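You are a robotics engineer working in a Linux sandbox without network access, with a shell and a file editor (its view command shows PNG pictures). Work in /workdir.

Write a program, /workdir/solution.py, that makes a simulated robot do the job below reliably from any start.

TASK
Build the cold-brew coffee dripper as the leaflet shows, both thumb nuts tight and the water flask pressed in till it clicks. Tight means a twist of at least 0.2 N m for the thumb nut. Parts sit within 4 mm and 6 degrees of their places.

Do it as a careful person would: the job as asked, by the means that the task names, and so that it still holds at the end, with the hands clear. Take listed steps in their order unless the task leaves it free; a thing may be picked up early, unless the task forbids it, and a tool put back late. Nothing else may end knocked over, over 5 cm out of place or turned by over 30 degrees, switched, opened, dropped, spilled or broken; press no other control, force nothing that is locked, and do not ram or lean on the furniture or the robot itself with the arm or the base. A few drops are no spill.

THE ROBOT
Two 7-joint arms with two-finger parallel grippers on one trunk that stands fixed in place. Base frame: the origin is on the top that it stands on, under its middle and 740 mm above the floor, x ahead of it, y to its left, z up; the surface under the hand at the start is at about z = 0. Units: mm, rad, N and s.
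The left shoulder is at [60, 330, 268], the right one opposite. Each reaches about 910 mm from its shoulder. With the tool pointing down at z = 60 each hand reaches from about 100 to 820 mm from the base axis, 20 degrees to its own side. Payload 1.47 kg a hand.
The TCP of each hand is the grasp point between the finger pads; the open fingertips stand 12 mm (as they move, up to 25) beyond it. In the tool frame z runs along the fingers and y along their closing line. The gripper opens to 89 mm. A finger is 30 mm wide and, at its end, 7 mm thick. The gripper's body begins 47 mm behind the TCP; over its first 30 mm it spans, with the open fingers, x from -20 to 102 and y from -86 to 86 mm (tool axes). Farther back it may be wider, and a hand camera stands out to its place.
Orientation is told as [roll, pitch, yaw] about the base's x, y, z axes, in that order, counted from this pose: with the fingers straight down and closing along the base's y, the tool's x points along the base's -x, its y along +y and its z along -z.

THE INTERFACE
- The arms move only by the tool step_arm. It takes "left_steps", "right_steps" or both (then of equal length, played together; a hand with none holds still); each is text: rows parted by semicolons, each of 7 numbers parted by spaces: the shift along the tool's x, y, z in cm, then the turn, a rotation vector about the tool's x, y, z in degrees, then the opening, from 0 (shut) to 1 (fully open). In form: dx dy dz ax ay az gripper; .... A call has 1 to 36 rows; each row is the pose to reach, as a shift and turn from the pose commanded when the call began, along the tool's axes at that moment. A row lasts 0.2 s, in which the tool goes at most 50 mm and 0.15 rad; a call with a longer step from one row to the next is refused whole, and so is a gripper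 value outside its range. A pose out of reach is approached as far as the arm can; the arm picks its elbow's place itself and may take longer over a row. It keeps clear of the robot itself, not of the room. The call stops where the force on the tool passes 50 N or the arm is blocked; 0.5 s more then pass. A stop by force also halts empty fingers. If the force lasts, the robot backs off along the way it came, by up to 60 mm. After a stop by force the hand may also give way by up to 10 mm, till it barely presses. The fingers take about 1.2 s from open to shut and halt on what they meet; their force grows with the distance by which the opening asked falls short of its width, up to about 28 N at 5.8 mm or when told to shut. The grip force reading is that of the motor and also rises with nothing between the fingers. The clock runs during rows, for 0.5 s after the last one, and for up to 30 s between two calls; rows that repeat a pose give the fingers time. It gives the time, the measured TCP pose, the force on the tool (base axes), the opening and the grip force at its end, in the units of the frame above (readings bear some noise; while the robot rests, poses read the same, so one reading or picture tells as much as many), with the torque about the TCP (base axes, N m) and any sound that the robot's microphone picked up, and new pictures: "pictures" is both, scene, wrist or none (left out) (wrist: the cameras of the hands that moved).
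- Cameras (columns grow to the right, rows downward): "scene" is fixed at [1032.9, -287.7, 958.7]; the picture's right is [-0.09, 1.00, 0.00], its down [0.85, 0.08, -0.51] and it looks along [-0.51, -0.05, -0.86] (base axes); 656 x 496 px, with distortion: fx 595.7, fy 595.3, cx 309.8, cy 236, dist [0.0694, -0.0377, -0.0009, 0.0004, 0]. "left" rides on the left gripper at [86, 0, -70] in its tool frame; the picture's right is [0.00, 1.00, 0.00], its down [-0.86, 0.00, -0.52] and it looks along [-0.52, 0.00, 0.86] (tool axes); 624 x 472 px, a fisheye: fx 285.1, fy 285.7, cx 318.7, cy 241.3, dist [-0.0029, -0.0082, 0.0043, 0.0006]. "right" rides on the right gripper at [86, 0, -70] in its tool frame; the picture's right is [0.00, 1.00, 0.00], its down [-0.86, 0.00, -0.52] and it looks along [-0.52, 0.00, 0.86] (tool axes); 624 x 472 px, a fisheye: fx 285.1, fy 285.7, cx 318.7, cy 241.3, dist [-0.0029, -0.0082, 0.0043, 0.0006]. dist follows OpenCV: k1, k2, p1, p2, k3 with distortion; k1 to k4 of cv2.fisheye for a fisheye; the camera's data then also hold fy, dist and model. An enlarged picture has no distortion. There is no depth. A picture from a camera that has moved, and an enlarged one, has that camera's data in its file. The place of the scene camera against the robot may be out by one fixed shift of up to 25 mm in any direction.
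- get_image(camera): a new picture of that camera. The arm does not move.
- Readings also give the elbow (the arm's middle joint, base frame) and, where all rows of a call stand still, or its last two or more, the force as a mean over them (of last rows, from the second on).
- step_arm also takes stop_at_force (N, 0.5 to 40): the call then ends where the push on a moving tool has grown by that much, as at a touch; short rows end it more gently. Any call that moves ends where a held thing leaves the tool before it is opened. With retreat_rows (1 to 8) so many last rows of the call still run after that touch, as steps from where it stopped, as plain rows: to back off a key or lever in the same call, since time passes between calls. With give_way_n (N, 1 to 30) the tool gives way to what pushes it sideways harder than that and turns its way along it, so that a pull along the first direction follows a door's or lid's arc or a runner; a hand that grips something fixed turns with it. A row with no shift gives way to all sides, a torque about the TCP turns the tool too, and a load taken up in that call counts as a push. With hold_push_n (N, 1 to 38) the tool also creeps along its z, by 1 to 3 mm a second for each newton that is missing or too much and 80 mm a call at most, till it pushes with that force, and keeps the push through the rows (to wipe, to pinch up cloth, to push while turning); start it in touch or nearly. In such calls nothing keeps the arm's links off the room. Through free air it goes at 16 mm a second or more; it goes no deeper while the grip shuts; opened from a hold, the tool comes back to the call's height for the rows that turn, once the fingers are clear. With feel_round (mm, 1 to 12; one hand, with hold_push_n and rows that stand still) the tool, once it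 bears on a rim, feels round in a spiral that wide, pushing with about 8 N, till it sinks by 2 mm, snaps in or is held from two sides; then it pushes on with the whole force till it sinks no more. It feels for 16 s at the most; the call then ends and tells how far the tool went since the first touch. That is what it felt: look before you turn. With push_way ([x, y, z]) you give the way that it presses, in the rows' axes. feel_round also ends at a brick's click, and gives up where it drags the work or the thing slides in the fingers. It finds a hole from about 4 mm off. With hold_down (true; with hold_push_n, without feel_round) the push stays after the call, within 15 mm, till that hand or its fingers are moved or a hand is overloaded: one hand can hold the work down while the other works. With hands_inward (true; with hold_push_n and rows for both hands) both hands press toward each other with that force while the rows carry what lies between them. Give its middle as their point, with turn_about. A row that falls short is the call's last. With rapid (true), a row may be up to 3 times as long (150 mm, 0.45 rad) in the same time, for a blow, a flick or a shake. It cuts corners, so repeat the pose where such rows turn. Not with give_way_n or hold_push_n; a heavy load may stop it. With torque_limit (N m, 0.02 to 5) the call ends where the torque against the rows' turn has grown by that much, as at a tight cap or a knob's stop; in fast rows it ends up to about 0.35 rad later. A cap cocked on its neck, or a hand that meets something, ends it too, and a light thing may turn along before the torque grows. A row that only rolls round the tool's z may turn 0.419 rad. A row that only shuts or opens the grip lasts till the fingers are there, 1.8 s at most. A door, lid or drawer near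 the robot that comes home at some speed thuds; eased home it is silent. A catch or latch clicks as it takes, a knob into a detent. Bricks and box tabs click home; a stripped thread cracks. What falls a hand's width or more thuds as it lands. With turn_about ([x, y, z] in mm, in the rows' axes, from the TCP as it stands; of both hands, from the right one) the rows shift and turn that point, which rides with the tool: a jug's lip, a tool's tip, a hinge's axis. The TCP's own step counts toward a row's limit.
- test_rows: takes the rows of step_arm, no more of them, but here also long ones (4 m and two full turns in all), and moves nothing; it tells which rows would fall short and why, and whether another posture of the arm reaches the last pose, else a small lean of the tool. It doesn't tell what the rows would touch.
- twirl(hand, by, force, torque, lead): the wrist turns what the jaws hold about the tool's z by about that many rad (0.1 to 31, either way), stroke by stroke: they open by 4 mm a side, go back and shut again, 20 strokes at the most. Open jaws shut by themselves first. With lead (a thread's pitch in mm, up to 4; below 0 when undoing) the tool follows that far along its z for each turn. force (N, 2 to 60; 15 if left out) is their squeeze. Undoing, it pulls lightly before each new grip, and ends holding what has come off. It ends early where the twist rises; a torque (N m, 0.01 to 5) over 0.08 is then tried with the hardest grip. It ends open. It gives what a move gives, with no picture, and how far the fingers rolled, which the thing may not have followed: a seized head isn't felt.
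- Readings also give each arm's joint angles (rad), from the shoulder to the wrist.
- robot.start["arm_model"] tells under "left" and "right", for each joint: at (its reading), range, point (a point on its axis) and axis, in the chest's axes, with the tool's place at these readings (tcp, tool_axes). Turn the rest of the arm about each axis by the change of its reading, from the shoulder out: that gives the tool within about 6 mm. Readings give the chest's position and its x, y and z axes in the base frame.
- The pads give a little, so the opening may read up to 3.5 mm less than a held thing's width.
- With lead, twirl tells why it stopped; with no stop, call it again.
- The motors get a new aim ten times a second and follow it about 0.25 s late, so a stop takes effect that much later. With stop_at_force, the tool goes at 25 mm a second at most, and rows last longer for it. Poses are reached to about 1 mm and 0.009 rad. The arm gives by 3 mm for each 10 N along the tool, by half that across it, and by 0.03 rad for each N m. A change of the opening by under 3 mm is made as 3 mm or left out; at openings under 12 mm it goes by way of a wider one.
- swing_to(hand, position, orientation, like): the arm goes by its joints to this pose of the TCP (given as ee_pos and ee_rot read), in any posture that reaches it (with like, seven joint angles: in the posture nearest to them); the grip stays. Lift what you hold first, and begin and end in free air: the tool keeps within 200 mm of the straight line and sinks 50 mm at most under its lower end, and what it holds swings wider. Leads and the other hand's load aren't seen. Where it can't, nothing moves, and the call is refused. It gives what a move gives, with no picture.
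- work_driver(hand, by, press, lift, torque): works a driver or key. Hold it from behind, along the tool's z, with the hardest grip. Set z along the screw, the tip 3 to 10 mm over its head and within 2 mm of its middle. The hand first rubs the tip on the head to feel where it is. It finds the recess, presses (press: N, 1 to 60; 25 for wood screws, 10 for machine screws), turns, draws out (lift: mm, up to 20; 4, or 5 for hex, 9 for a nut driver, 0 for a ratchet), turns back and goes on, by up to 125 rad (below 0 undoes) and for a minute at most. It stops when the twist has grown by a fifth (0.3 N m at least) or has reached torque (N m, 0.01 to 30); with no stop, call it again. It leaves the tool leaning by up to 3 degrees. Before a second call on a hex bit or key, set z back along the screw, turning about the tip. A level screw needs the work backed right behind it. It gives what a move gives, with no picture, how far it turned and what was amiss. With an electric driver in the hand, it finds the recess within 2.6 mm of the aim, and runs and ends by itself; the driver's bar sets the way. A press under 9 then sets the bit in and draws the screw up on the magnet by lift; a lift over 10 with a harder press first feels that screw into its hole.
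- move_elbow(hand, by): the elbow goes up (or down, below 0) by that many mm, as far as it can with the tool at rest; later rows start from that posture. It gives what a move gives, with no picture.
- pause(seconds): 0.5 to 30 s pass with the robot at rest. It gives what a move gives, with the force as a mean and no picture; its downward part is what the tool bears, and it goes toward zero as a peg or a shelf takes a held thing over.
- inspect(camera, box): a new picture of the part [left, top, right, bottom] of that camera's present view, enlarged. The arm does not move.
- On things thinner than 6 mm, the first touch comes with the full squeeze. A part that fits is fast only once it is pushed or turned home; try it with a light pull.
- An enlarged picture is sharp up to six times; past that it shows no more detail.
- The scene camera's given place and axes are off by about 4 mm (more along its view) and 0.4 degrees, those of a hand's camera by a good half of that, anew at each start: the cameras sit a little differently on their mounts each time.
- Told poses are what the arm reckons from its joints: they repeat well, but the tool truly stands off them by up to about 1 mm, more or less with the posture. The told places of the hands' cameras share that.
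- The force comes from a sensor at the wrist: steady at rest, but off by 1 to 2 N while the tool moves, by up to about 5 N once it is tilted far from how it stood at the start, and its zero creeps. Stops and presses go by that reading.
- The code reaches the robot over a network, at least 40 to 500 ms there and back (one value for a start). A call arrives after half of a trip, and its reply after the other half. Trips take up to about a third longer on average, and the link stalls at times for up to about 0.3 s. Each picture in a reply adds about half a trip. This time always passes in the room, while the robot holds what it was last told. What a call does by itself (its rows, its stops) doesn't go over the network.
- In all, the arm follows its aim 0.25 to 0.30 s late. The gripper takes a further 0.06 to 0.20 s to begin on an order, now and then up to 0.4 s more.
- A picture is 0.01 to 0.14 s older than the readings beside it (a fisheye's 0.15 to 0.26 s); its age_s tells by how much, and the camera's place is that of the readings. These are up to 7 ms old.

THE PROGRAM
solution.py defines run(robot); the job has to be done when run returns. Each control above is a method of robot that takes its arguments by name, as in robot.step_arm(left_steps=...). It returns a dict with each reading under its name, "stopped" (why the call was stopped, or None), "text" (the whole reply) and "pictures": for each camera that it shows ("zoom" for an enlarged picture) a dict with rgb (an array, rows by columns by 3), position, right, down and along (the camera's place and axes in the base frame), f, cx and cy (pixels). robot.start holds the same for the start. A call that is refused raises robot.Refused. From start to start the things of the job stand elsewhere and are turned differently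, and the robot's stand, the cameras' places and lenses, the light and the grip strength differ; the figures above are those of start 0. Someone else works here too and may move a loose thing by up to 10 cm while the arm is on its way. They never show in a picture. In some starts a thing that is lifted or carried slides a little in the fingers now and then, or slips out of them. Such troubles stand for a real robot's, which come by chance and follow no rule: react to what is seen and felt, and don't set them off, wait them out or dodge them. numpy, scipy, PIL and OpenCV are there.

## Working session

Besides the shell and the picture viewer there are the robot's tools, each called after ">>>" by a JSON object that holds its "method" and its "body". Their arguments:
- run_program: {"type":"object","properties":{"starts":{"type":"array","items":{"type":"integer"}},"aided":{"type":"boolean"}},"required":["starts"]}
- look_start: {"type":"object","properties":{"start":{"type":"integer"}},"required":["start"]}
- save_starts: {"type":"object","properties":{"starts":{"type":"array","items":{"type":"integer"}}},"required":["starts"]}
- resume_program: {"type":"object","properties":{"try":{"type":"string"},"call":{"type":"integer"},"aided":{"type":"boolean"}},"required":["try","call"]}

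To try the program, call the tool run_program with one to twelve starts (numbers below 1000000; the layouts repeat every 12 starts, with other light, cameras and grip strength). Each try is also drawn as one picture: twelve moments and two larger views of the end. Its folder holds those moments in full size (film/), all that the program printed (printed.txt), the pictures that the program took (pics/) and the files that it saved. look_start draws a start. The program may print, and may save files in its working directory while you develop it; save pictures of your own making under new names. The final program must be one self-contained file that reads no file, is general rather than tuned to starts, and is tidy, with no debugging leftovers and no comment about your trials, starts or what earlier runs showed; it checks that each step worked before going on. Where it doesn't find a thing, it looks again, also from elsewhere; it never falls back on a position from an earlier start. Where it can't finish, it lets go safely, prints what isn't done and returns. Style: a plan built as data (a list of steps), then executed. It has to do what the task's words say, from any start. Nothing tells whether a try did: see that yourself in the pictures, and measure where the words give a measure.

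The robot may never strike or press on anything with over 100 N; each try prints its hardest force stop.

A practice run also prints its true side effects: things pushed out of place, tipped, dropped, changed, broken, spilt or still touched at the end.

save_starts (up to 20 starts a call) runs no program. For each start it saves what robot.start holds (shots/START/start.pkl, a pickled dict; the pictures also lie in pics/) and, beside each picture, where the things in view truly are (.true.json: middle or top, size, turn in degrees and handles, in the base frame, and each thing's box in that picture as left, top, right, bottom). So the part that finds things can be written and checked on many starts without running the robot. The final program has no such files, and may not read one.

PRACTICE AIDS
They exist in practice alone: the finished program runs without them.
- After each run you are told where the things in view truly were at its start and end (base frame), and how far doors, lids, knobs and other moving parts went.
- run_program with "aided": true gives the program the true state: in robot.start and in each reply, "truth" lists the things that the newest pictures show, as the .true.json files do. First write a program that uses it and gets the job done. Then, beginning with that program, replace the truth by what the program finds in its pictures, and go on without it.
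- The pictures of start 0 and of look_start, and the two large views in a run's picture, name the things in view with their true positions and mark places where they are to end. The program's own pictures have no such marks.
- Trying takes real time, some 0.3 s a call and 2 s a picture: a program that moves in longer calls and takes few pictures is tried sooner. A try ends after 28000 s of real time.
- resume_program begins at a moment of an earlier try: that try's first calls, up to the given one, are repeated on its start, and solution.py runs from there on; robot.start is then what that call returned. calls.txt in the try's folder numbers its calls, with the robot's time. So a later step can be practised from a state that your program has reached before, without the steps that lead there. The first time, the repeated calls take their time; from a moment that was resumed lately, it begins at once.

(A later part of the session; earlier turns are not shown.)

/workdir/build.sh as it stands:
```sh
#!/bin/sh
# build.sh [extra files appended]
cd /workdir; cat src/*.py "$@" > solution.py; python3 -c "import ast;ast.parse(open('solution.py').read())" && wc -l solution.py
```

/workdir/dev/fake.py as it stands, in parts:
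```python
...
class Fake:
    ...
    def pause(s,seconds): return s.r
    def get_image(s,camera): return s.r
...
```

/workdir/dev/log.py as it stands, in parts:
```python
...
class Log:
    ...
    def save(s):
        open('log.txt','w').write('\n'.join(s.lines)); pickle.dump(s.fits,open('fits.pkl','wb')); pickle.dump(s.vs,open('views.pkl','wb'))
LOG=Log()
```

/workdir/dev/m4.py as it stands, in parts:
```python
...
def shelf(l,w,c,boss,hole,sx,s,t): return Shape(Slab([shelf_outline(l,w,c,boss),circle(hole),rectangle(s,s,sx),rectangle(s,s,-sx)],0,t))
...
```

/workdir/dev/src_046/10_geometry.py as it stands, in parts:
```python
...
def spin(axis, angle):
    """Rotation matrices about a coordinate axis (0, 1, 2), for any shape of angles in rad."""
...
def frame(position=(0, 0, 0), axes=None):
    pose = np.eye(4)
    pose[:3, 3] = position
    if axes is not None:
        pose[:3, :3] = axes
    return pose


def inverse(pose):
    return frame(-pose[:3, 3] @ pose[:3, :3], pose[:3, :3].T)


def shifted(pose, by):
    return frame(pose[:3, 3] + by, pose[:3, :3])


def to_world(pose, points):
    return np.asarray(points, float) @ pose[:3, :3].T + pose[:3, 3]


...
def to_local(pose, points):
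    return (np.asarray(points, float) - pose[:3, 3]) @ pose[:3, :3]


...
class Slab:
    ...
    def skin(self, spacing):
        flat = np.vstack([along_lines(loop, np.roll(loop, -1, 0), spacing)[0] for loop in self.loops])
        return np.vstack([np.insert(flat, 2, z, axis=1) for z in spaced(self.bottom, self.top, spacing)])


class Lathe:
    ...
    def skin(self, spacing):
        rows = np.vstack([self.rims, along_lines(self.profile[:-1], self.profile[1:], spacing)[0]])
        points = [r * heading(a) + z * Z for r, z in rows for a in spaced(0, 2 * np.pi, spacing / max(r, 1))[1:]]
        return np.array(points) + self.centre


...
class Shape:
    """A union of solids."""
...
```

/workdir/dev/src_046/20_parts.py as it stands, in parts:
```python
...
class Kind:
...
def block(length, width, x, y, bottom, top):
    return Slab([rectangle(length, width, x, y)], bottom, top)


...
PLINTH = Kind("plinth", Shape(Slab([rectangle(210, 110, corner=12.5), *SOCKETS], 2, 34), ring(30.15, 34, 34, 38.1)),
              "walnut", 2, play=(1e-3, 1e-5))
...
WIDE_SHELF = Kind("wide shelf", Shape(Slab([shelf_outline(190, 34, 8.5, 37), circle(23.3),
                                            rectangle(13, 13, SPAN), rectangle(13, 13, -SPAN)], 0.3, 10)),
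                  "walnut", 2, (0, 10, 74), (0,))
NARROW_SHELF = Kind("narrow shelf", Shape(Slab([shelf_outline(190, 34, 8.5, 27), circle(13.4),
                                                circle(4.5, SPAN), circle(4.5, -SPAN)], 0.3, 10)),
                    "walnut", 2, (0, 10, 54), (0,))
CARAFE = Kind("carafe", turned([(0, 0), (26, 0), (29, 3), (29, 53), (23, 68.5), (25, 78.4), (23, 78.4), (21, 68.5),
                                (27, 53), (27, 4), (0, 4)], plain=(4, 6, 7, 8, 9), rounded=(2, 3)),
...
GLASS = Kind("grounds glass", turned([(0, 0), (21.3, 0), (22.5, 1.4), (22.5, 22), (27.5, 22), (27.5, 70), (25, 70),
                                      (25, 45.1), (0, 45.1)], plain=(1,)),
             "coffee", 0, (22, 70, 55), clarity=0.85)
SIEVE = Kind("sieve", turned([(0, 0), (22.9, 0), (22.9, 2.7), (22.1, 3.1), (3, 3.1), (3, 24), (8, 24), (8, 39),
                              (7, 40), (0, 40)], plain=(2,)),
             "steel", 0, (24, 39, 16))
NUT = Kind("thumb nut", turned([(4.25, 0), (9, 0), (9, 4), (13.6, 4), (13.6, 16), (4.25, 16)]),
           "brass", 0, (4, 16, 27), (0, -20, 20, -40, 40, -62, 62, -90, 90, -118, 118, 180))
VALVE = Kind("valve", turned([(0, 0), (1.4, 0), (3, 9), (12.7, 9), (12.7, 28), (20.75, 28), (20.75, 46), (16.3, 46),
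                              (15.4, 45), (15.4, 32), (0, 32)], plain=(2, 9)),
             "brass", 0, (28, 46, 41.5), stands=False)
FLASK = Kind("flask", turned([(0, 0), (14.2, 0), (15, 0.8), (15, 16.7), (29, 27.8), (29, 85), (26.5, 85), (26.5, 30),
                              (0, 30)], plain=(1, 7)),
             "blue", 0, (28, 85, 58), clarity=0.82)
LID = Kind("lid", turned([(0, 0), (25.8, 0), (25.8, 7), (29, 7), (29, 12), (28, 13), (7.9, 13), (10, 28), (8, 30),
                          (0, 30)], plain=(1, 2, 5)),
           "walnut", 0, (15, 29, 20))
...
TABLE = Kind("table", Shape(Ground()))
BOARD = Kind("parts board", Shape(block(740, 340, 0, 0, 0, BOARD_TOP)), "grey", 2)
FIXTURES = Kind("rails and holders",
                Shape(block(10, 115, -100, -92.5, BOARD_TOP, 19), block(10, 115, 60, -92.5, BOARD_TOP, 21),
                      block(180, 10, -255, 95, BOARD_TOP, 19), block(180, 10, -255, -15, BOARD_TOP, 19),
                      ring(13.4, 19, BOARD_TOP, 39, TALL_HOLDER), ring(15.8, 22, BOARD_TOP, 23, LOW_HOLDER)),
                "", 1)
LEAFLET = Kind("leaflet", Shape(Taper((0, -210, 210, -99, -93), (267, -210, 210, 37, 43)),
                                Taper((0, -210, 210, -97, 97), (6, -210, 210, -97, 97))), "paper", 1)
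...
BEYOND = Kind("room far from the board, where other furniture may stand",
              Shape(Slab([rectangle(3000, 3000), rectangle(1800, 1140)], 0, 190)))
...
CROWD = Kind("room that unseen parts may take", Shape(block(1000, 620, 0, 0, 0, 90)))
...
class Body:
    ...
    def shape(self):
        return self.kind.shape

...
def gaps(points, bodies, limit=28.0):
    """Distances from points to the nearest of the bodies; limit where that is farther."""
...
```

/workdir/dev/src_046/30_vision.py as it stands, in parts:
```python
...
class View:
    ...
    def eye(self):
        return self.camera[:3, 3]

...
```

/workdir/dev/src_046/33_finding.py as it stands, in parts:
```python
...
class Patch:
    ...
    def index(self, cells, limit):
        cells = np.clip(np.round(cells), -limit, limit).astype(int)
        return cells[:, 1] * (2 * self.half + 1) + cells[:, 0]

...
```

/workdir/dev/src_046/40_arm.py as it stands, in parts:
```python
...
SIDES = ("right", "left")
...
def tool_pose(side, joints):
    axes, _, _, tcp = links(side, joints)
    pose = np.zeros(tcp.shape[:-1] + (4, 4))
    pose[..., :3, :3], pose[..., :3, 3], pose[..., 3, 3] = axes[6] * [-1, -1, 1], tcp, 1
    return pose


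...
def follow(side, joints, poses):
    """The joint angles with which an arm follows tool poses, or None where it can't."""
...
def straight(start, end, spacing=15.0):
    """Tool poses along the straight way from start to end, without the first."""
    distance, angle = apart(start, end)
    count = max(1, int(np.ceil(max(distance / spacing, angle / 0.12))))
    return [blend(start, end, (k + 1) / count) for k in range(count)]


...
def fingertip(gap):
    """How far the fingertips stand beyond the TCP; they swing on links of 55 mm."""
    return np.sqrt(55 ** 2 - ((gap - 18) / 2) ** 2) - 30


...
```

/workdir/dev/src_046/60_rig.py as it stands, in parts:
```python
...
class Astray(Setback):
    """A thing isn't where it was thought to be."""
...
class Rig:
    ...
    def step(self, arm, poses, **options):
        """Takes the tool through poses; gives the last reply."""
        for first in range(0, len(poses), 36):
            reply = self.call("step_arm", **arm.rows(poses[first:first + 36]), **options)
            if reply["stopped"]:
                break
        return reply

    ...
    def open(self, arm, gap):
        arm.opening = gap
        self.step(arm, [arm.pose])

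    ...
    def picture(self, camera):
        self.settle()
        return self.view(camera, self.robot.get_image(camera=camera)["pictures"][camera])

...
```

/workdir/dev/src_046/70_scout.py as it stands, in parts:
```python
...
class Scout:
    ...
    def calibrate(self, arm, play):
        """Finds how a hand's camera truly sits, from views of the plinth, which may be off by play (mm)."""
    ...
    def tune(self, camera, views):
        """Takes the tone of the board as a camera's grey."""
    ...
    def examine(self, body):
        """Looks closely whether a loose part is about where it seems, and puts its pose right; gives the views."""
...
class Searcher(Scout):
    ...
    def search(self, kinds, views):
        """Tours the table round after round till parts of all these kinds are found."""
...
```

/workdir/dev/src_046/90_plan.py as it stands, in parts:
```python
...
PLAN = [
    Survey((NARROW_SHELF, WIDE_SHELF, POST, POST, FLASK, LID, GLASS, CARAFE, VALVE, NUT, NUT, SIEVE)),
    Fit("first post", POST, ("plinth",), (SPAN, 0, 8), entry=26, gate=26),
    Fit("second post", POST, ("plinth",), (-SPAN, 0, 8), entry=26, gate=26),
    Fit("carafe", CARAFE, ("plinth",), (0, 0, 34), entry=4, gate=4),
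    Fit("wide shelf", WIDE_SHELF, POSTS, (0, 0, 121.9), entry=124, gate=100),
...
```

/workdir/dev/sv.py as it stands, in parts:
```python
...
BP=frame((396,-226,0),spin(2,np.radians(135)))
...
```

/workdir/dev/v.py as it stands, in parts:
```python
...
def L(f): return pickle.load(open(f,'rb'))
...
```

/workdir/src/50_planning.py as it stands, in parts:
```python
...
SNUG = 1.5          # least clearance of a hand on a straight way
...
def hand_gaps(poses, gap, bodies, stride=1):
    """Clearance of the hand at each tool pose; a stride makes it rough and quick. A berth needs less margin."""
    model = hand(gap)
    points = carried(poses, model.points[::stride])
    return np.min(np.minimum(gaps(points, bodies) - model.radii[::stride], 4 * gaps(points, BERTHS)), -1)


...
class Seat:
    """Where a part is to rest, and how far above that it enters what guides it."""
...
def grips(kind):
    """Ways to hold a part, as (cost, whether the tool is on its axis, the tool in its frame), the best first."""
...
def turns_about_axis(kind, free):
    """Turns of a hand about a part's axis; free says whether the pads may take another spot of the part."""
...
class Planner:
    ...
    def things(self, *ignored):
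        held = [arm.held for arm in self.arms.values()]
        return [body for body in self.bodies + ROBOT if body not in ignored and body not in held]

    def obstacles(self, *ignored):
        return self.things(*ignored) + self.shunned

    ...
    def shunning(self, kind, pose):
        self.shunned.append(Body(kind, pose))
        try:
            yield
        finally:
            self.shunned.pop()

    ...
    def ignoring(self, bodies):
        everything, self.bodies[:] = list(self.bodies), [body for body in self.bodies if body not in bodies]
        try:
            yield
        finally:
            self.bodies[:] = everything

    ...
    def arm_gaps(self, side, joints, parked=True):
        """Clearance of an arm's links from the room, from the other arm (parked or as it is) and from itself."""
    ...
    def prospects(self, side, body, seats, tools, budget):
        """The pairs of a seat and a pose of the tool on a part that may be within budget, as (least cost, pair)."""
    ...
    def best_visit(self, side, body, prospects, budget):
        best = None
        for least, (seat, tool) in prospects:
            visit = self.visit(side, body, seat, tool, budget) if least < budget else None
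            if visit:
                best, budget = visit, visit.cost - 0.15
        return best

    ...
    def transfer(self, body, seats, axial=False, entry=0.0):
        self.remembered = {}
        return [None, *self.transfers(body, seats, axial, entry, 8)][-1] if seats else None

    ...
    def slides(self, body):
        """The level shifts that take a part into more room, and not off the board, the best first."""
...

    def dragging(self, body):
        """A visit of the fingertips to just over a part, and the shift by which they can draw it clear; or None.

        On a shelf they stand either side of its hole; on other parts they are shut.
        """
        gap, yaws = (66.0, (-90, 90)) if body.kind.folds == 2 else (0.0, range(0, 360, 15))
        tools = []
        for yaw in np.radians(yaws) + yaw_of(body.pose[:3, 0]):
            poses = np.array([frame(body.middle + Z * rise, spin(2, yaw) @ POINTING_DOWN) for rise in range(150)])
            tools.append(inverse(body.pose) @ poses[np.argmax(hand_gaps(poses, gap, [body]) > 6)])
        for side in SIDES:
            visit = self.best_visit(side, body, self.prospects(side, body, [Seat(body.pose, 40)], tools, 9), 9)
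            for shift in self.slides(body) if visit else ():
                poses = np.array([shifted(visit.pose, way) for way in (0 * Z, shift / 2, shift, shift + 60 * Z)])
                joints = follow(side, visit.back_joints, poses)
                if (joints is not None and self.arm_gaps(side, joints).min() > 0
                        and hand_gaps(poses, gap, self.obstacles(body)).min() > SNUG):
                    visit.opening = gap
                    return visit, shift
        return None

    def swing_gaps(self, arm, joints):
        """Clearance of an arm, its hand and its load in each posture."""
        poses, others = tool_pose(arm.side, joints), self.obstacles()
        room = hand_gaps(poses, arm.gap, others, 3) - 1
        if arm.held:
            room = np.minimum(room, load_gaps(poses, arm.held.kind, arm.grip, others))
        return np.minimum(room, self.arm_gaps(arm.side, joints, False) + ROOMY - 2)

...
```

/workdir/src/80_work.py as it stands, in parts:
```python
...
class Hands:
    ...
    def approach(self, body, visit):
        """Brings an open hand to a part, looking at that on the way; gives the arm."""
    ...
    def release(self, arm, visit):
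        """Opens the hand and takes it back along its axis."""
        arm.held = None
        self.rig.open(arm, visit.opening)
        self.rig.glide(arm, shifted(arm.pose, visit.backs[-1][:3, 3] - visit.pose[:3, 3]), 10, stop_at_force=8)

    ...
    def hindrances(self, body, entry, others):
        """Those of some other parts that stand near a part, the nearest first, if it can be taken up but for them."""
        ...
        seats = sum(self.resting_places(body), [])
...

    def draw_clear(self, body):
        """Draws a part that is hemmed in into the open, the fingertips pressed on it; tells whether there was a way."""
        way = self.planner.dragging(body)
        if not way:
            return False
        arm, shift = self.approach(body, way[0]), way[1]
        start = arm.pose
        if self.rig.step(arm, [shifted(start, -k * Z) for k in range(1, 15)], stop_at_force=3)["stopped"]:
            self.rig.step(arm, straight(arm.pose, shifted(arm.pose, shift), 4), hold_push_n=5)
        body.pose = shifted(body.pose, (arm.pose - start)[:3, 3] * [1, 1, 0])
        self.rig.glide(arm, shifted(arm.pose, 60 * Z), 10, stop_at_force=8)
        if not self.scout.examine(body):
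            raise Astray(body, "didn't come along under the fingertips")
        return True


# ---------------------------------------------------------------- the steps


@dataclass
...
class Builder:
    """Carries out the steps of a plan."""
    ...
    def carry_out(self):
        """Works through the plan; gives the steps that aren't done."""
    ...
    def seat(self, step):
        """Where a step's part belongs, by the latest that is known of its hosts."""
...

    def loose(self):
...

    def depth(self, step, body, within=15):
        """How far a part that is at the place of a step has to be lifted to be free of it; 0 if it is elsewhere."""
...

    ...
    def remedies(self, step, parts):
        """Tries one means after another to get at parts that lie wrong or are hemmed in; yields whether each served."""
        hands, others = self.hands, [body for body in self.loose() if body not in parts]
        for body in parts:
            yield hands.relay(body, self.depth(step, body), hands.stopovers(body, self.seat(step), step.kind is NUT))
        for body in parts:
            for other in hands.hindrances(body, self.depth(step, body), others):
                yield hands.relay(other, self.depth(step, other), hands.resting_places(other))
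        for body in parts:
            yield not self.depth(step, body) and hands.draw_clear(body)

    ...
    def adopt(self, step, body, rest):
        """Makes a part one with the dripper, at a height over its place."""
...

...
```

```bash
cd /workdir/dev; cat > t60.py <<'EOF'
from fv import *
import time
class Q:
    def __getattr__(s,n): return lambda *a,**k:None
import v as V_
V_.LOG=Q()
class R: 
    start=L('/workdir/shots/11/start.pkl')
    class Refused(Exception): pass
def state(shelf=(432,-217,130)):
    b=Builder(R,PLAN); pl=b.planner
    def at(kind,mid,yaw,tilt=0):
        ax=spin(2,np.radians(yaw))@spin(1,np.radians(tilt)); return Body(kind,frame(np.array(mid,float)-ax@kind.shape.middle,ax))
    P=frame((354,-269,11),BP[:3,:3])
    b.bodies[:]=[Body(TABLE,BP),Body(BOARD,BP),Body(FIXTURES,BP),Body(LEAFLET,frame((349,-678,0),spin(2,np.radians(147)))),Body(PLINTH,P,np.eye(4))]
    b.parts['plinth']=b.bodies[-1]
    for st in PLAN[1:4]:
        body=Body(st.kind,np.eye(4)); b.bodies.append(body); b.adopt(st,body,0)
    sh=at(WIDE_SHELF,(shelf[0],shelf[1],24),shelf[2])
    b.bodies+=[sh,at(GLASS,(279,-110,46),0),at(SIEVE,(368,11,31),0),at(LID,(79,-106,26),0),at(NARROW_SHELF,(587,-474,24),-135),at(NUT,(693,-492,8),0),at(NUT,(620,-567,8),0),at(FLASK,(191,-309,32),-149,63)]
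    pl.shunned[1:]=[Body(BEYOND,BP)]
    for a in b.rig.arms.values(): a.joints=a.rest; a.pose=tool_pose(a.side,a.rest)
    return b,sh
if __name__=='__main__':
    b,sh=state(); pl=b.planner
    print('rails', to_local(BP,sh.middle), gaps(to_world(sh.pose,sh.shape.skin(9)),pl.things(sh)).min())
    t=time.time(); print('transfer',pl.transfer(sh,[b.seat(PLAN[4])]),time.time()-t)
    t=time.time(); print('hind',b.hands.hindrances(sh,0,[x for x in b.loose() if x is not sh]),time.time()-t)
    t=time.time(); print('slides',np.array(pl.slides(sh)),time.time()-t)
    t=time.time(); w=pl.dragging(sh); print('drag',w and (w[0].side,w[0].pose,w[0].opening,w[1]),time.time()-t)
    if w:
        sh.pose=shifted(sh.pose,w[1]); t=time.time(); v=pl.transfer(sh,[b.seat(PLAN[4])]); print('transfer',v and v.cost,time.time()-t)
EOF
ls ../shots | head -40 | tr '\n' ' '; python3 t60.py
```

```text
0 1 10 1000 1001 1002 1003 1004 1005 1006 1007 1008 1009 1010 1011 1012 1013 1014 1015 1016 1017 1018 1019 11 12 13 14 15 16 17 18 19 2 20 21 22 23 3 4 5 rails [-19.092 -31.82   24.   ] -1.8499999999999979
transfer None 0.9250824451446533
hind [] 0.9374129772186279
slides [[ 42.426  42.426   0.   ]
 [ 51.962  30.      0.   ]
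 [ 30.     51.962   0.   ]
 [ 57.956  15.529   0.   ]
 [ 15.529  57.956   0.   ]
 [ 60.      0.      0.   ]
 [  0.     60.      0.   ]
 [ 57.956 -15.529   0.   ]
 [ 21.213  21.213   0.   ]
 [-15.529  57.956   0.   ]
 [ 25.981  15.      0.   ]
 [ 15.     25.981   0.   ]
 [ 28.978   7.765   0.   ]
 [  7.765  28.978   0.   ]
 [ 30.      0.      0.   ]
 [  0.     30.      0.   ]
 [-30.     51.962   0.   ]
 [ 51.962 -30.      0.   ]
 [ -7.765  28.978   0.   ]
 [ 28.978  -7.765   0.   ]] 0.08663630485534668
drag ('right', array([[   0.766,    0.643,    0.   ,  432.   ],
       [   0.643,   -0.766,    0.   , -217.   ],
       [   0.   ,    0.   ,   -1.   ,   55.   ],
       [   0.   ,    0.   ,    0.   ,    1.   ]]), 66.0, array([42.426, 42.426,  0.   ])) 0.19657230377197266
transfer 0.9986942707723812 2.013045072555542
```

```bash
cd /workdir; grep -n "\.start" src/*.py; cat > dev/resume191.py <<'EOF'


def run(robot):
    pictures = {c: robot.get_image(camera=c)["pictures"][c] for c in ("left", "right", "scene")}
    start = dict(robot.pause(seconds=0.5)); start["pictures"] = pictures
    robot.start = start
    b = Builder(robot, PLAN); LOG.rig = b.rig
    def at(kind, mid, yaw, tilt=0):
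        ax = spin(2, np.radians(yaw)) @ spin(1, np.radians(tilt)); return Body(kind, frame(np.array(mid, float) - ax @ kind.shape.middle, ax))
    BP = frame((396, -226, 0), spin(2, np.radians(135)))
    b.bodies[:] = [Body(TABLE, BP), Body(BOARD, BP), Body(FIXTURES, BP), Body(LEAFLET, frame((349, -678, 0), spin(2, np.radians(147)))), Body(PLINTH, frame((354, -269, 11), BP[:3, :3]), np.eye(4))]
    b.parts["plinth"] = b.bodies[-1]
    for st in PLAN[1:4]:
        body = Body(st.kind, np.eye(4)); b.bodies.append(body); b.adopt(st, body, 0)
    b.done = PLAN[:4]
    b.planner.shunned[1:] = [Body(BEYOND, BP)]
    with b.planner.shunning(CROWD, BP):
        b.scout.calibrate(b.rig.arms["right"], 4)
        b.scout.tune("right", [b.rig.picture("right")])
        b.scout.search((NARROW_SHELF, WIDE_SHELF, FLASK, LID, GLASS, VALVE, NUT, NUT, SIEVE), [])
    b.plan = PLAN[:6]
    left = b.carry_out()
    LOG.save()
    print("Not done: " + "; ".join(step.title for step in left) if left else "OK")
EOF
./build.sh dev/log.py dev/resume191.py
```

```text
src/60_rig.py:69:        self.robot, self.lenses = robot, robot.start["pictures"]
src/60_rig.py:70:        self.arms = {side: Arm(side, robot.start) for side in SIDES}
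src/60_rig.py:81:        self.sounds += " ".join(line for line in reply["text"].splitlines() if line.startswith("heard"))
2763 solution.py
```

>>> {"method": "resume_program", "body": {"try": "048_start191", "call": 374}}

```text
start 191: the program ran to its end; ended at 7164 s after 2134 calls; force stops 0; side effects: none; picture: runs/049_start191/film.png
truly, at the start (base frame, mm): stepped post middle [438.0, -184.0, 27.0], turned 56.0 degrees; stepped post middle [484.0, -138.0, 27.0], turned 56.0 degrees; small carafe middle [105.0, -212.0, 45.0], turned 21.0 degrees; wide shelf middle [509.0, -396.0, 24.0], turned -135.0 degrees; grounds glass middle [279.0, -110.0, 46.0], turned -125.0 degrees; drip sieve middle [368.0, 11.0, 31.0], turned 165.0 degrees; narrow shelf middle [587.0, -474.0, 24.0], turned -135.0 degrees; drip valve middle [135.0, 67.0, 17.0], turned 49.0 degrees; flask lid middle [79.0, -106.0, 26.0], turned -17.0 degrees; thumb nut middle [693.0, -492.0, 8.0], turned -125.0 degrees; thumb nut middle [619.0, -567.0, 8.0], turned -145.0 degrees; water flask middle [191.0, -309.0, 32.0], turned -149.0 degrees; dripper plinth middle [354.0, -269.0, 30.0], turned 135.0 degrees; dripper leaflet middle [349.0, -678.0, 133.0], turned 147.0 degrees; dripper parts board middle [396.0, -226.0, 20.0], turned 135.0 degrees
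truly, at the end (base frame, mm): stepped post middle [301.0, -216.0, 142.0], turned -135.0 degrees; stepped post middle [407.0, -321.0, 142.0], turned -135.0 degrees; small carafe middle [354.0, -268.0, 84.0], turned 10.0 degrees; wide shelf middle [441.0, -218.0, 25.0], turned 141.0 degrees; grounds glass middle [280.0, -110.0, 46.0], turned -125.0 degrees; drip sieve middle [369.0, 11.0, 31.0], turned 165.0 degrees; narrow shelf middle [588.0, -474.0, 24.0], turned -135.0 degrees; drip valve middle [135.0, 67.0, 17.0], turned 49.0 degrees; flask lid middle [80.0, -106.0, 26.0], turned -17.0 degrees; thumb nut middle [693.0, -492.0, 8.0], turned -125.0 degrees; thumb nut middle [619.0, -567.0, 8.0], turned -145.0 degrees; water flask middle [191.0, -309.0, 32.0], turned -149.0 degrees; filter jug middle [-10.0, -915.0, 235.0], turned -135.0 degrees; dripper leaflet middle [349.0, -678.0, 133.0], turned 147.0 degrees
set in the wide shelf: the wide shelf didn't come along under the fingertips
set in the wide shelf: the wide shelf didn't come along under the fingertips
set in the wide shelf: the wide shelf can't be gripped where it seems to be
set in the wide shelf: the wide shelf can't be gripped where it seems to be
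set in the wide shelf: the wide shelf can't be gripped where it seems to be
set in the wide shelf: the wide shelf can't be gripped where it seems to be
set in the wide shelf: the wide shelf didn't come along under the fingertips
set in the wide shelf: the wide shelf can't be gripped where it seems to be
set in the wide shelf: the wide shelf didn't come along under the fingertips
set in the wide shelf: the wide shelf didn't come along under the fingertips
set in the wide shelf: the wide shelf didn't come along under the fingertips
set in the wide shelf: the wide shelf can't be gripped where it seems to be
set in the wide shelf: the wide shelf can't be gripped where it seems to be
set in the wide shelf: the wide shelf can't be gripped where it seems to be
set in the wide shelf: the wide shelf can't be gripped where it seems to be
set in the wide shelf: the wide shelf can't be gripped where it seems to be
set in the wide shelf: the wide shelf can't be gripped where it seems to be
set in the wide shelf: the wide shelf didn't come along under the fingertips
set in the wide shelf: the wide shelf didn't come along under the fingertips
set in the wide shelf: the wide shelf can't be gripped where it seems to be
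Not done: set in the wide shelf; set in the grounds glass
```

```bash
cd /workdir; ls runs/049_start191; grep -n "RELAY\|SETBACK\|hold_push\|=====" runs/049_start191/log.txt | cut -c1-260 | head -60
```

```text
calls.txt
film
film.png
fits.pkl
log.txt
pics
printed.txt
solution.py
views.pkl
95:===== set in the wide shelf
96:RELAY
106:   [148] t1032 step_arm r {'right_steps': 16, 'hold_push_n': 5} -> [474.4, -173.5, 44.4] F[0.2, -1.0, -0.8] g65.6  
114:SETBACK the wide shelf didn't come along under the fingertips 
115:===== set in the wide shelf
123:RELAY
132:   [180] t1134 step_arm r {'right_steps': 16, 'hold_push_n': 5} -> [484.6, -166.5, 35.3] F[0.0, -0.6, -0.6] g65.6  
143:RELAY
152:   [206] t1219 step_arm r {'right_steps': 16, 'hold_push_n': 5} -> [484.2, -168.0, 36.8] F[0.0, -0.6, -0.4] g65.6  
160:SETBACK the wide shelf didn't come along under the fingertips 
161:===== set in the wide shelf
169:RELAY
178:   [238] t1319 step_arm r {'right_steps': 16, 'hold_push_n': 5} -> [484.6, -167.1, 37.0] F[0.2, -1.0, -0.3] g65.6  
190:RELAY
199:   [265] t1405 step_arm r {'right_steps': 16, 'hold_push_n': 5} -> [483.8, -166.6, 36.8] F[0.0, -0.8, -0.3] g65.6  
210:RELAY
219:   [291] t1491 step_arm r {'right_steps': 16, 'hold_push_n': 5} -> [484.1, -167.8, 36.1] F[0.3, -0.9, -0.2] g65.6  
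230:RELAY
239:   [317] t1576 step_arm r {'right_steps': 16, 'hold_push_n': 5} -> [483.3, -167.7, 36.6] F[0.2, -1.1, -0.4] g65.6  
250:SETBACK the wide shelf can't be gripped where it seems to be 
251:===== set in the wide shelf
255:RELAY
264:   [349] t1676 step_arm r {'right_steps': 16, 'hold_push_n': 5} -> [484.1, -168.6, 37.0] F[0.3, -1.1, -0.4] g65.6  
276:RELAY
285:   [376] t1763 step_arm r {'right_steps': 16, 'hold_push_n': 5} -> [483.4, -168.5, 36.3] F[0.2, -1.1, -0.3] g65.6  
297:RELAY
306:   [403] t1850 step_arm r {'right_steps': 16, 'hold_push_n': 5} -> [482.9, -168.3, 35.7] F[0.0, -1.3, -0.6] g65.6  
318:RELAY
327:   [430] t1936 step_arm r {'right_steps': 16, 'hold_push_n': 5} -> [482.5, -169.0, 36.3] F[0.0, -1.8, -0.9] g65.6  
339:SETBACK the wide shelf can't be gripped where it seems to be 
340:===== set in the wide shelf
344:RELAY
353:   [463] t2039 step_arm r {'right_steps': 16, 'hold_push_n': 5} -> [482.3, -169.5, 35.3] F[0.0, -1.8, -0.9] g65.6  
365:RELAY
374:   [490] t2128 step_arm r {'right_steps': 16, 'hold_push_n': 5} -> [481.8, -170.3, 37.0] F[0.2, -1.8, -0.6] g65.6  
387:RELAY
396:   [518] t2217 step_arm r {'right_steps': 16, 'hold_push_n': 5} -> [482.0, -169.8, 36.4] F[0.4, -1.7, -0.2] g65.6  
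408:RELAY
417:   [545] t2306 step_arm r {'right_steps': 16, 'hold_push_n': 5} -> [481.3, -169.9, 35.6] F[-0.1, -2.1, -0.6] g65.6  
430:SETBACK the wide shelf can't be gripped where it seems to be 
431:===== set in the wide shelf
436:RELAY
445:   [580] t2410 step_arm r {'right_steps': 16, 'hold_push_n': 5} -> [481.4, -170.9, 36.3] F[0.0, -2.0, -0.4] g65.6  
458:RELAY
467:   [608] t2499 step_arm r {'right_steps': 16, 'hold_push_n': 5} -> [480.4, -171.1, 36.3] F[0.1, -1.9, -0.5] g65.6  
480:RELAY
489:   [636] t2590 step_arm r {'right_steps': 16, 'hold_push_n': 5} -> [480.3, -171.1, 35.4] F[-0.1, -2.1, -0.9] g65.6  
502:RELAY
511:   [664] t2678 step_arm r {'right_steps': 16, 'hold_push_n': 5} -> [479.8, -172.1, 36.0] F[-0.3, -2.1, -0.5] g65.6  
524:SETBACK the wide shelf can't be gripped where it seems to be 
525:===== set in the wide shelf
531:RELAY
540:   [700] t2782 step_arm r {'right_steps': 16, 'hold_push_n': 5} -> [476.9, -174.3, 35.9] F[-0.3, -1.9, -0.5] g65.6  
553:RELAY
562:   [728] t2871 step_arm r {'right_steps': 16, 'hold_push_n': 5} -> [476.4, -175.8, 36.2] F[-0.1, -1.9, -0.7] g65.6  
575:RELAY
584:   [756] t2959 step_arm r {'right_steps': 16, 'hold_push_n': 5} -> [477.1, -174.9, 37.2] F[0.0, -2.0, -1.0] g65.6  
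592:SETBACK the wide shelf didn't come along under the fingertips 
593:===== set in the wide shelf
603:RELAY
```

View /workdir/runs/049_start191/film.png

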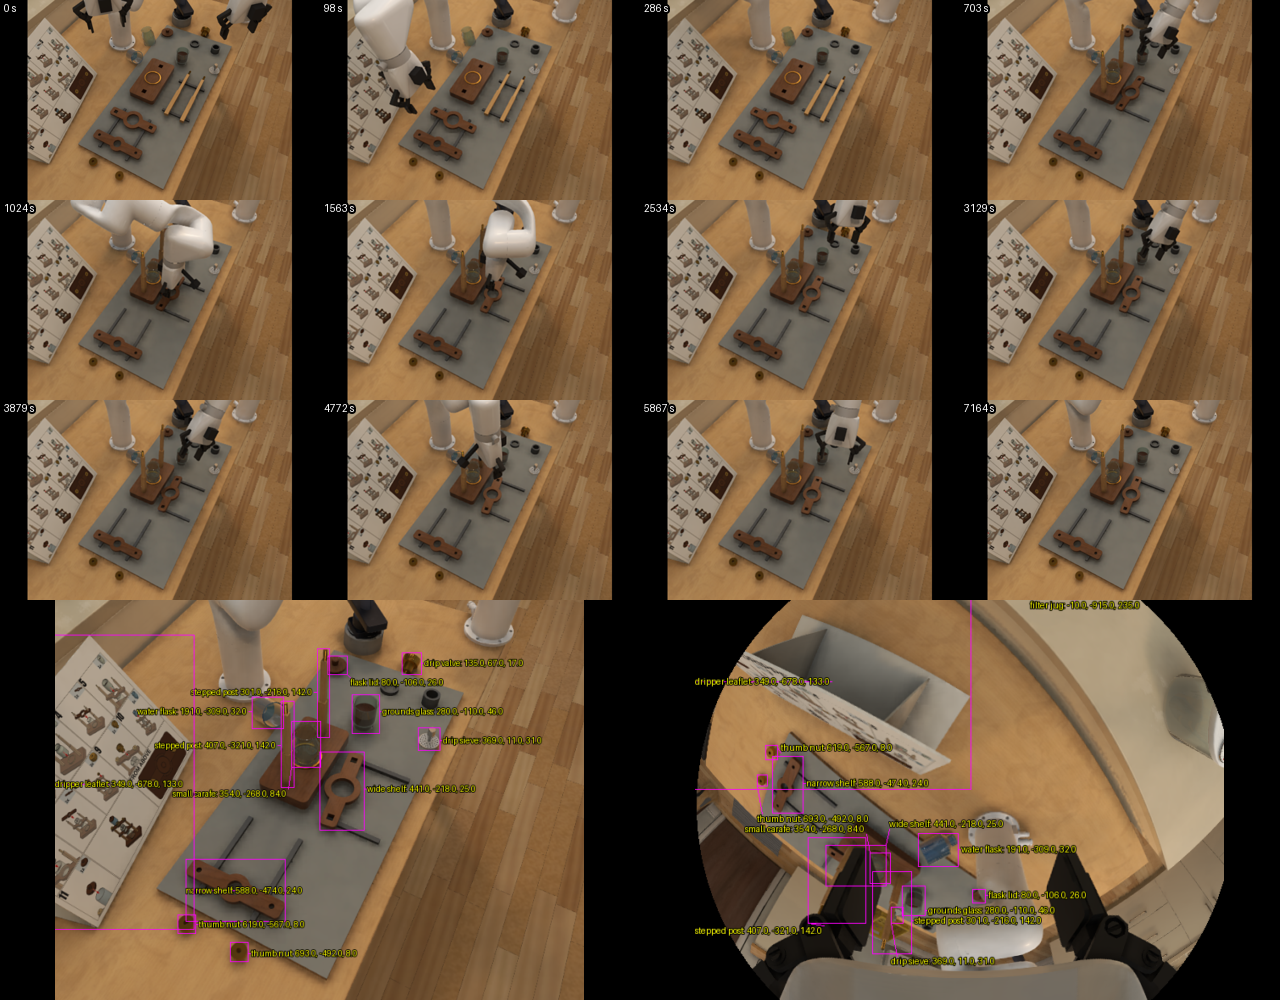

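```bash
cd /workdir; sed -n 95,160p runs/049_start191/log.txt | cut -c1-230; cp dev/final_046.py solution.py
```

```text
===== set in the wide shelf
RELAY
   [138] t1011 step_arm r {'right_steps': 1} -> [340.2, 11.4, 158.6] F[-0.4, -0.9, -0.1] g65.6  
   [139] t1013 swing_to r {} -> [538.6, 51.4, 224.3] F[-1.4, -2.3, -0.3] g65.6  
POSTURE [-0.21  0.29  1.01  2.26  0.61 -0.21 -1.92] [-0.21  0.31  1.06  2.21  0.95 -0.22 -2.24]
   [140] t1016 swing_to r {} -> [431.7, -217.2, 121.6] F[0.5, -0.8, -0.7] g65.6  
  fit#10 track wide shelf | 0.94 p1.2 [ 1.1  1.3 -0. ] [ 0.3 -0.3  0.1]
   [143] t1020 step_arm r {'right_steps': 3, 'stop_at_force': 6} -> [431.9, -216.3, 97.2] F[0.3, -0.9, -0.6] g65.6  
  fit#11 track wide shelf | 0.93 p1.2 [-0.   0.1  0.1] [-0.  0.  0.]
   [146] t1024 step_arm r {'right_steps': 9, 'stop_at_force': 6} -> [431.9, -215.7, 62.0] F[0.2, -0.7, -0.5] g65.6  
   [147] t1028 step_arm r {'right_steps': 14, 'stop_at_force': 3} -> [432.5, -215.3, 50.0] F[0.5, -1.0, 0.2] g65.6 stopped in row 14 (right hand): the force on the tool changed by as much as was asked 
   [148] t1032 step_arm r {'right_steps': 16, 'hold_push_n': 5} -> [474.4, -173.5, 44.4] F[0.2, -1.0, -0.8] g65.6  
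   [149] t1035 step_arm r {'right_steps': 7, 'stop_at_force': 8} -> [474.9, -172.7, 104.8] F[0.3, -0.7, -0.9] g65.6  
   [150] t1036 step_arm r {'right_steps': 1} -> [474.9, -172.7, 104.5] F[0.3, -0.7, -1.0] g88.4  
   [151] t1040 swing_to r {} -> [677.1, -89.1, 233.3] F[-1.6, -2.0, 0.0] g88.4  
   [152] t1043 swing_to r {} -> [481.9, -196.6, 212.2] F[0.2, -0.5, -1.0] g88.4  
   [155] t1050 swing_to r {} -> [417.4, -135.5, 200.6] F[-0.2, -0.9, -0.2] g88.4  
  fit#12 examine wide shelf | 0.14 p3 [-3.   0.   2.7] [ 2.8  2.8 -0.2]
  fit#13 examine wide shelf | 0.16 p3 [-0.8  0.8  3. ] [ 8.9 -1.9  0.2]
SETBACK the wide shelf didn't come along under the fingertips 
===== set in the wide shelf
   [158] t1058 swing_to r {} -> [458.4, -191.3, 212.1] F[0.1, -0.4, -0.5] g88.4  
   [161] t1065 swing_to r {} -> [417.4, -135.1, 200.7] F[-0.3, -0.7, 0.0] g88.4  
  fit#14 examine wide shelf | 0.15 p3 [-1.3 -0.8  0.8] [ 3.   2.5 -1.6]
  fit#15 examine wide shelf | 0.90 p3 [ 0.  -0.1  0. ] [-0.1  0.1 -0. ]
   [164] t1072 swing_to r {} -> [446.0, -232.8, 212.8] F[0.0, -0.7, -1.0] g88.4  
   [167] t1079 swing_to r {} -> [400.2, -126.6, 189.5] F[0.5, -1.3, 0.3] g88.4  
  fit#16 examine wide shelf | 0.92 p3 [ 0.3  0.4 -0.1] [-0.1 -0.  -0. ]
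RELAY
   [170] t1112 step_arm r {'right_steps': 1} -> [399.7, -126.3, 189.7] F[0.0, -0.9, 0.4] g65.6  
   [171] t1116 swing_to r {} -> [591.9, -24.4, 211.9] F[-1.8, -1.7, 0.5] g65.6  
   [172] t1119 swing_to r {} -> [440.4, -209.6, 117.8] F[0.2, -0.6, -0.8] g65.6  
  fit#17 track wide shelf | 0.91 p1.2 [1.7 0.1 0.1] [ 0.4 -0.6  0.1]
   [175] t1123 step_arm r {'right_steps': 3, 'stop_at_force': 6} -> [440.6, -210.2, 93.0] F[0.3, -0.7, -0.8] g65.6  
  fit#18 track wide shelf | 0.92 p1.2 [ 0.1  0.2 -0.1] [ 0. -0. -0.]
   [178] t1127 step_arm r {'right_steps': 9, 'stop_at_force': 6} -> [442.1, -209.0, 57.5] F[0.2, -0.5, -0.6] g65.6  
   [179] t1130 step_arm r {'right_steps': 14, 'stop_at_force': 3} -> [442.5, -209.8, 50.0] F[-0.1, -0.5, -0.3] g65.6 stopped in row 10 (right hand): the force on the tool changed by as much as was asked 
   [180] t1134 step_arm r {'right_steps': 16, 'hold_push_n': 5} -> [484.6, -166.5, 35.3] F[0.0, -0.6, -0.6] g65.6  
   [181] t1137 step_arm r {'right_steps': 6, 'stop_at_force': 8} -> [484.9, -166.6, 94.7] F[0.0, -0.5, -0.8] g65.6  
   [182] t1139 step_arm r {'right_steps': 1} -> [484.9, -166.8, 95.2] F[-0.2, -0.5, -0.7] g88.4  
   [183] t1142 swing_to r {} -> [690.0, -119.6, 271.1] F[-2.0, -1.8, 0.7] g88.4  
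   [184] t1144 swing_to r {} -> [479.5, -190.2, 212.8] F[-0.1, -0.6, -0.9] g88.4  
   [187] t1151 swing_to r {} -> [426.6, -128.5, 201.0] F[-0.3, -0.4, 0.0] g88.4  
  fit#19 examine wide shelf | 0.15 p3 [ 0.  -2.7 -0.6] [ 1.1 -2.1 -0.5]
  fit#20 examine wide shelf | 0.93 p3 [ 0.  -0.1  0.3] [-0.   0.2 -0. ]
   [190] t1158 swing_to r {} -> [446.0, -232.8, 212.7] F[-0.1, -0.4, -1.0] g88.4  
   [193] t1165 swing_to r {} -> [399.9, -126.6, 189.9] F[-0.2, -0.6, 0.4] g88.4  
  fit#21 examine wide shelf | 0.92 p3 [-0.   0.3  0.2] [-0.4  0.4 -0. ]
RELAY
   [196] t1198 step_arm r {'right_steps': 1} -> [399.8, -126.6, 189.8] F[-0.1, -0.7, 0.6] g65.6  
   [197] t1201 swing_to r {} -> [596.9, -38.9, 198.7] F[-2.0, -1.5, 1.0] g65.6  
   [198] t1205 swing_to r {} -> [439.7, -210.2, 118.1] F[0.0, -0.6, -0.6] g65.6  
  fit#22 track wide shelf | 0.91 p1.2 [ 1.9  0.5 -0.2] [ 0.5 -0.7  0.1]
   [201] t1208 step_arm r {'right_steps': 3, 'stop_at_force': 6} -> [441.1, -209.3, 92.8] F[0.1, -0.5, -0.1] g65.6  
  fit#23 track wide shelf | 0.92 p1.2 [-0.1 -0.1  0.2] [-0.1  0.1 -0. ]
   [204] t1212 step_arm r {'right_steps': 9, 'stop_at_force': 6} -> [441.4, -210.1, 57.6] F[0.1, -0.4, -0.4] g65.6  
   [205] t1215 step_arm r {'right_steps': 14, 'stop_at_force': 3} -> [442.0, -210.2, 49.9] F[-0.1, -0.6, 0.1] g65.6 stopped in row 11 (right hand): the force on the tool changed by as much as was asked 
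   [206] t1219 step_arm r {'right_steps': 16, 'hold_push_n': 5} -> [484.2, -168.0, 36.8] F[0.0, -0.6, -0.4] g65.6  
   [207] t1223 step_arm r {'right_steps': 6, 'stop_at_force': 8} -> [484.1, -167.3, 97.4] F[0.1, -0.7, -0.4] g65.6  
   [208] t1224 step_arm r {'right_steps': 1} -> [484.1, -167.5, 97.1] F[0.0, -0.7, -0.5] g88.4  
   [209] t1227 swing_to r {} -> [689.8, -121.9, 294.1] F[-2.0, -2.2, 1.3] g88.4  
   [210] t1229 swing_to r {} -> [478.7, -190.0, 213.1] F[0.0, -0.4, -0.3] g88.4  
   [213] t1236 swing_to r {} -> [426.6, -129.5, 201.4] F[-0.1, -1.0, 0.2] g88.4  
  fit#24 examine wide shelf | 0.14 p3 [-0.1 -2.2 -1.1] [ 0.4 -0.8 -1.5]
  fit#25 examine wide shelf | 0.16 p3 [ 0.8 -0.7 -0.3] [ 1.1 -0.1  0.1]
SETBACK the wide shelf didn't come along under the fingertips 
```

```bash
cd /workdir/dev; cat sub.py; python3 - <<'EOF'
import re
p='/workdir/src/50_planning.py'; s=open(p).read()
a=s.index('    def dragging(self, body):'); b=s.index('    def swing_gaps(self')
s=s[:a]+'''    def dragging(self, shelf):
        """A visit of a hand to an end of a shelf, and the shift by which it can draw the shelf clear; or None."""
        shifts = self.slides(shelf)
        tools = np.concatenate([turns_about_axis(SHELF_END, False) @ tool for _, _, tool in grips(SHELF_END)])
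        with self.ignoring([shelf]):
            seats = [Seat(shelf.pose @ frame(along * X)) for along in (56, -56, 78, -78)]
            end = Body(SHELF_END, shelf.pose)
            for side in SIDES:
                visit = self.best_visit(side, end, self.prospects(side, end, seats, tools, 9), 9)
                for shift in shifts if visit else ():
                    poses = np.array([shifted(visit.pose, way) for way in (0 * Z, shift / 2, shift, shift + 60 * Z)])
                    joints = follow(side, visit.back_joints, poses)
                    if (joints is not None and self.arm_gaps(side, joints).min() > 0
                            and hand_gaps(poses, visit.opening, self.obstacles()).min() > SNUG):
                        visit.grip = inverse(visit.pose) @ shelf.pose
                        return visit, shift
        return None

'''+s[b:]
open(p,'w').write(s)
p='/workdir/src/80_work.py'; s=open(p).read()
a=s.index('    def draw_clear(self, body):'); b=s.index('\n\n# ---------------------------------------------------------------- the steps')
s=s[:a]+'''    def draw_clear(self, shelf):
        """Draws a shelf that is hemmed in into the open by one of its ends; tells whether there was a way."""
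        way = self.planner.dragging(shelf)
        if not way:
            return False
        visit, shift = way
        arm = self.approach(shelf, visit)
        self.rig.open(arm, 0)
        self.rig.step(arm, straight(arm.pose, shifted(arm.pose, shift + Z), 4), stop_at_force=8)
        shelf.pose = arm.pose @ visit.grip
        self.release(arm, visit)
        if not self.scout.examine(shelf):
            raise Astray(shelf, "didn't come along with the hand")
        return True
'''+s[b:]
s=s.replace("yield not self.depth(step, body) and hands.draw_clear(body)","yield body.kind.folds == 2 and not self.depth(step, body) and hands.draw_clear(body)")
open(p,'w').write(s)
p='/workdir/src/20_parts.py'; s=open(p).read()
s=s.replace('''CARAFE = Kind("carafe"''','''SHELF_END = Kind("end of a shelf", Shape(block(34, 34, 0, 0, 0.3, 10)), "walnut", 2, (0, 10, 34), (0,))
CARAFE = Kind("carafe"''')
open(p,'w').write(s)
EOF
cat >> t60.py <<'EOF'
    print([ (round(c,2),t[2,3].round(1)) for c,a,t in grips(SHELF_END)], fingertip(34))
    for kind in (WIDE_SHELF,NARROW_SHELF):
      r=kind.grip[2]/2
      for z in (24,16):
        for sgn in (1,-1):
          if z==24 and sgn==1: continue
          row=[]
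          for along in (-60,0,30,90):
            for yaw in (0,5,-10):
                b,sh=state(); pl=b.planner; sh.kind=kind
                for x in list(b.bodies):
                    if x.kind in (NARROW_SHELF,FLASK,GLASS) and x is not sh or (z==16 and x.kind is FIXTURES): b.bodies.remove(x)
                P=b.parts['plinth'].pose
                for off in np.arange(r+55,r+80,.5):
                    sh.pose=P@frame((along,sgn*off,z-16),spin(2,np.radians(yaw)))
                    if gaps(to_world(sh.pose,sh.shape.skin(3)),[b.parts['plinth']]).min()>0: break
                w=pl.dragging(sh); row.append('%s%.0f'%(w[0].side[0],w[0].opening) if w else '-')
          print(kind.name,z,sgn,row)
EOF
timeout 550 python3 t60.py
```

```text
def sub(f,a,b,n=1):
    f='/workdir/'+f; s=open(f).read(); assert a in s,(f,a); open(f,'w').write(s.replace(a,b,n))
rails [-19.092 -31.82   24.   ] -1.8499999999999979
transfer None 0.9776062965393066
hind [] 0.9499919414520264
slides [[ 42.426  42.426   0.   ]
 [ 51.962  30.      0.   ]
 [ 30.     51.962   0.   ]
 [ 57.956  15.529   0.   ]
 [ 15.529  57.956   0.   ]
 [ 60.      0.      0.   ]
 [  0.     60.      0.   ]
 [ 57.956 -15.529   0.   ]
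 [ 21.213  21.213   0.   ]
 [-15.529  57.956   0.   ]
 [ 25.981  15.      0.   ]
 [ 15.     25.981   0.   ]
 [ 28.978   7.765   0.   ]
 [  7.765  28.978   0.   ]
 [ 30.      0.      0.   ]
 [  0.     30.      0.   ]
 [-30.     51.962   0.   ]
 [ 51.962 -30.      0.   ]
 [ -7.765  28.978   0.   ]
 [ 28.978  -7.765   0.   ]] 0.09036445617675781
drag ('right', array([[  -0.643,    0.766,    0.   ,  396.004],
       [   0.766,    0.643,    0.   , -174.102],
       [   0.   ,    0.   ,   -1.   ,   47.241],
       [   0.   ,    0.   ,    0.   ,    1.   ]]), np.float64(43.0), array([42.426, 42.426,  0.   ])) 0.5015678405761719
transfer 0.9986942707723812 2.083181858062744
[(np.float64(0.03), np.float64(24.8)), (np.float64(0.04), np.float64(23.9)), (np.float64(0.04), np.float64(25.7)), (np.float64(0.04), np.float64(22.9)), (np.float64(0.04), np.float64(22.0)), (np.float64(0.04), np.float64(21.1)), (np.float64(0.05), np.float64(20.2)), (np.float64(0.05), np.float64(19.3)), (np.float64(0.05), np.float64(18.4)), (np.float64(0.06), np.float64(17.4)), (np.float64(0.06), np.float64(16.5)), (np.float64(0.06), np.float64(15.6)), (np.float64(0.06), np.float64(14.6)), (np.float64(0.07), np.float64(13.7)), (np.float64(0.07), np.float64(12.8)), (np.float64(0.07), np.float64(11.9)), (np.float64(0.08), np.float64(11.0)), (np.float64(0.08), np.float64(10.1)), (np.float64(0.08), np.float64(9.2)), (np.float64(0.08), np.float64(8.3)), (np.float64(0.09), np.float64(7.4)), (np.float64(0.09), np.float64(6.5)), (np.float64(0.09), np.float64(5.6)), (np.float64(0.09), np.float64(4.7)), (np.float64(0.1), np.float64(3.8)), (np.float64(0.1), np.float64(2.9)), (np.float64(0.1), np.float64(1.9)), (np.float64(0.11), np.float64(1.0)), (np.float64(0.11), np.float64(0.1)), (np.float64(0.11), np.float64(-0.8)),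 (np.float64(0.17), np.float64(26.6)), (np.float64(0.4), np.float64(27.5)), (np.float64(0.64), np.float64(28.4))] 24.415071441651165
wide shelf 24 -1 ['r60', 'r60', 'r60', 'r43', '-', 'r60', 'l43', 'r50', 'r60', 'r60', 'r60', 'l60']
wide shelf 16 1 ['-', '-', '-', '-', '-', '-', '-', '-', '-', '-', '-', '-']
wide shelf 16 -1 ['r60', 'r60', 'r60', 'r43', 'r50', 'r50', 'l43', 'r50', 'r60', 'l60', 'r60', 'r60']
narrow shelf 24 -1 ['r60', 'r60', 'r60', '-', '-', 'r50', '-', '-', 'r50', 'r60', 'r60', 'r60']
narrow shelf 16 1 ['-', '-', '-', '-', '-', '-', '-', '-', '-', '-', '-', 'r60']
narrow shelf 16 -1 ['r60', 'r60', 'r60', '-', '-', 'r50', '-', '-', 'r50', 'r60', 'r60', 'l60']
```

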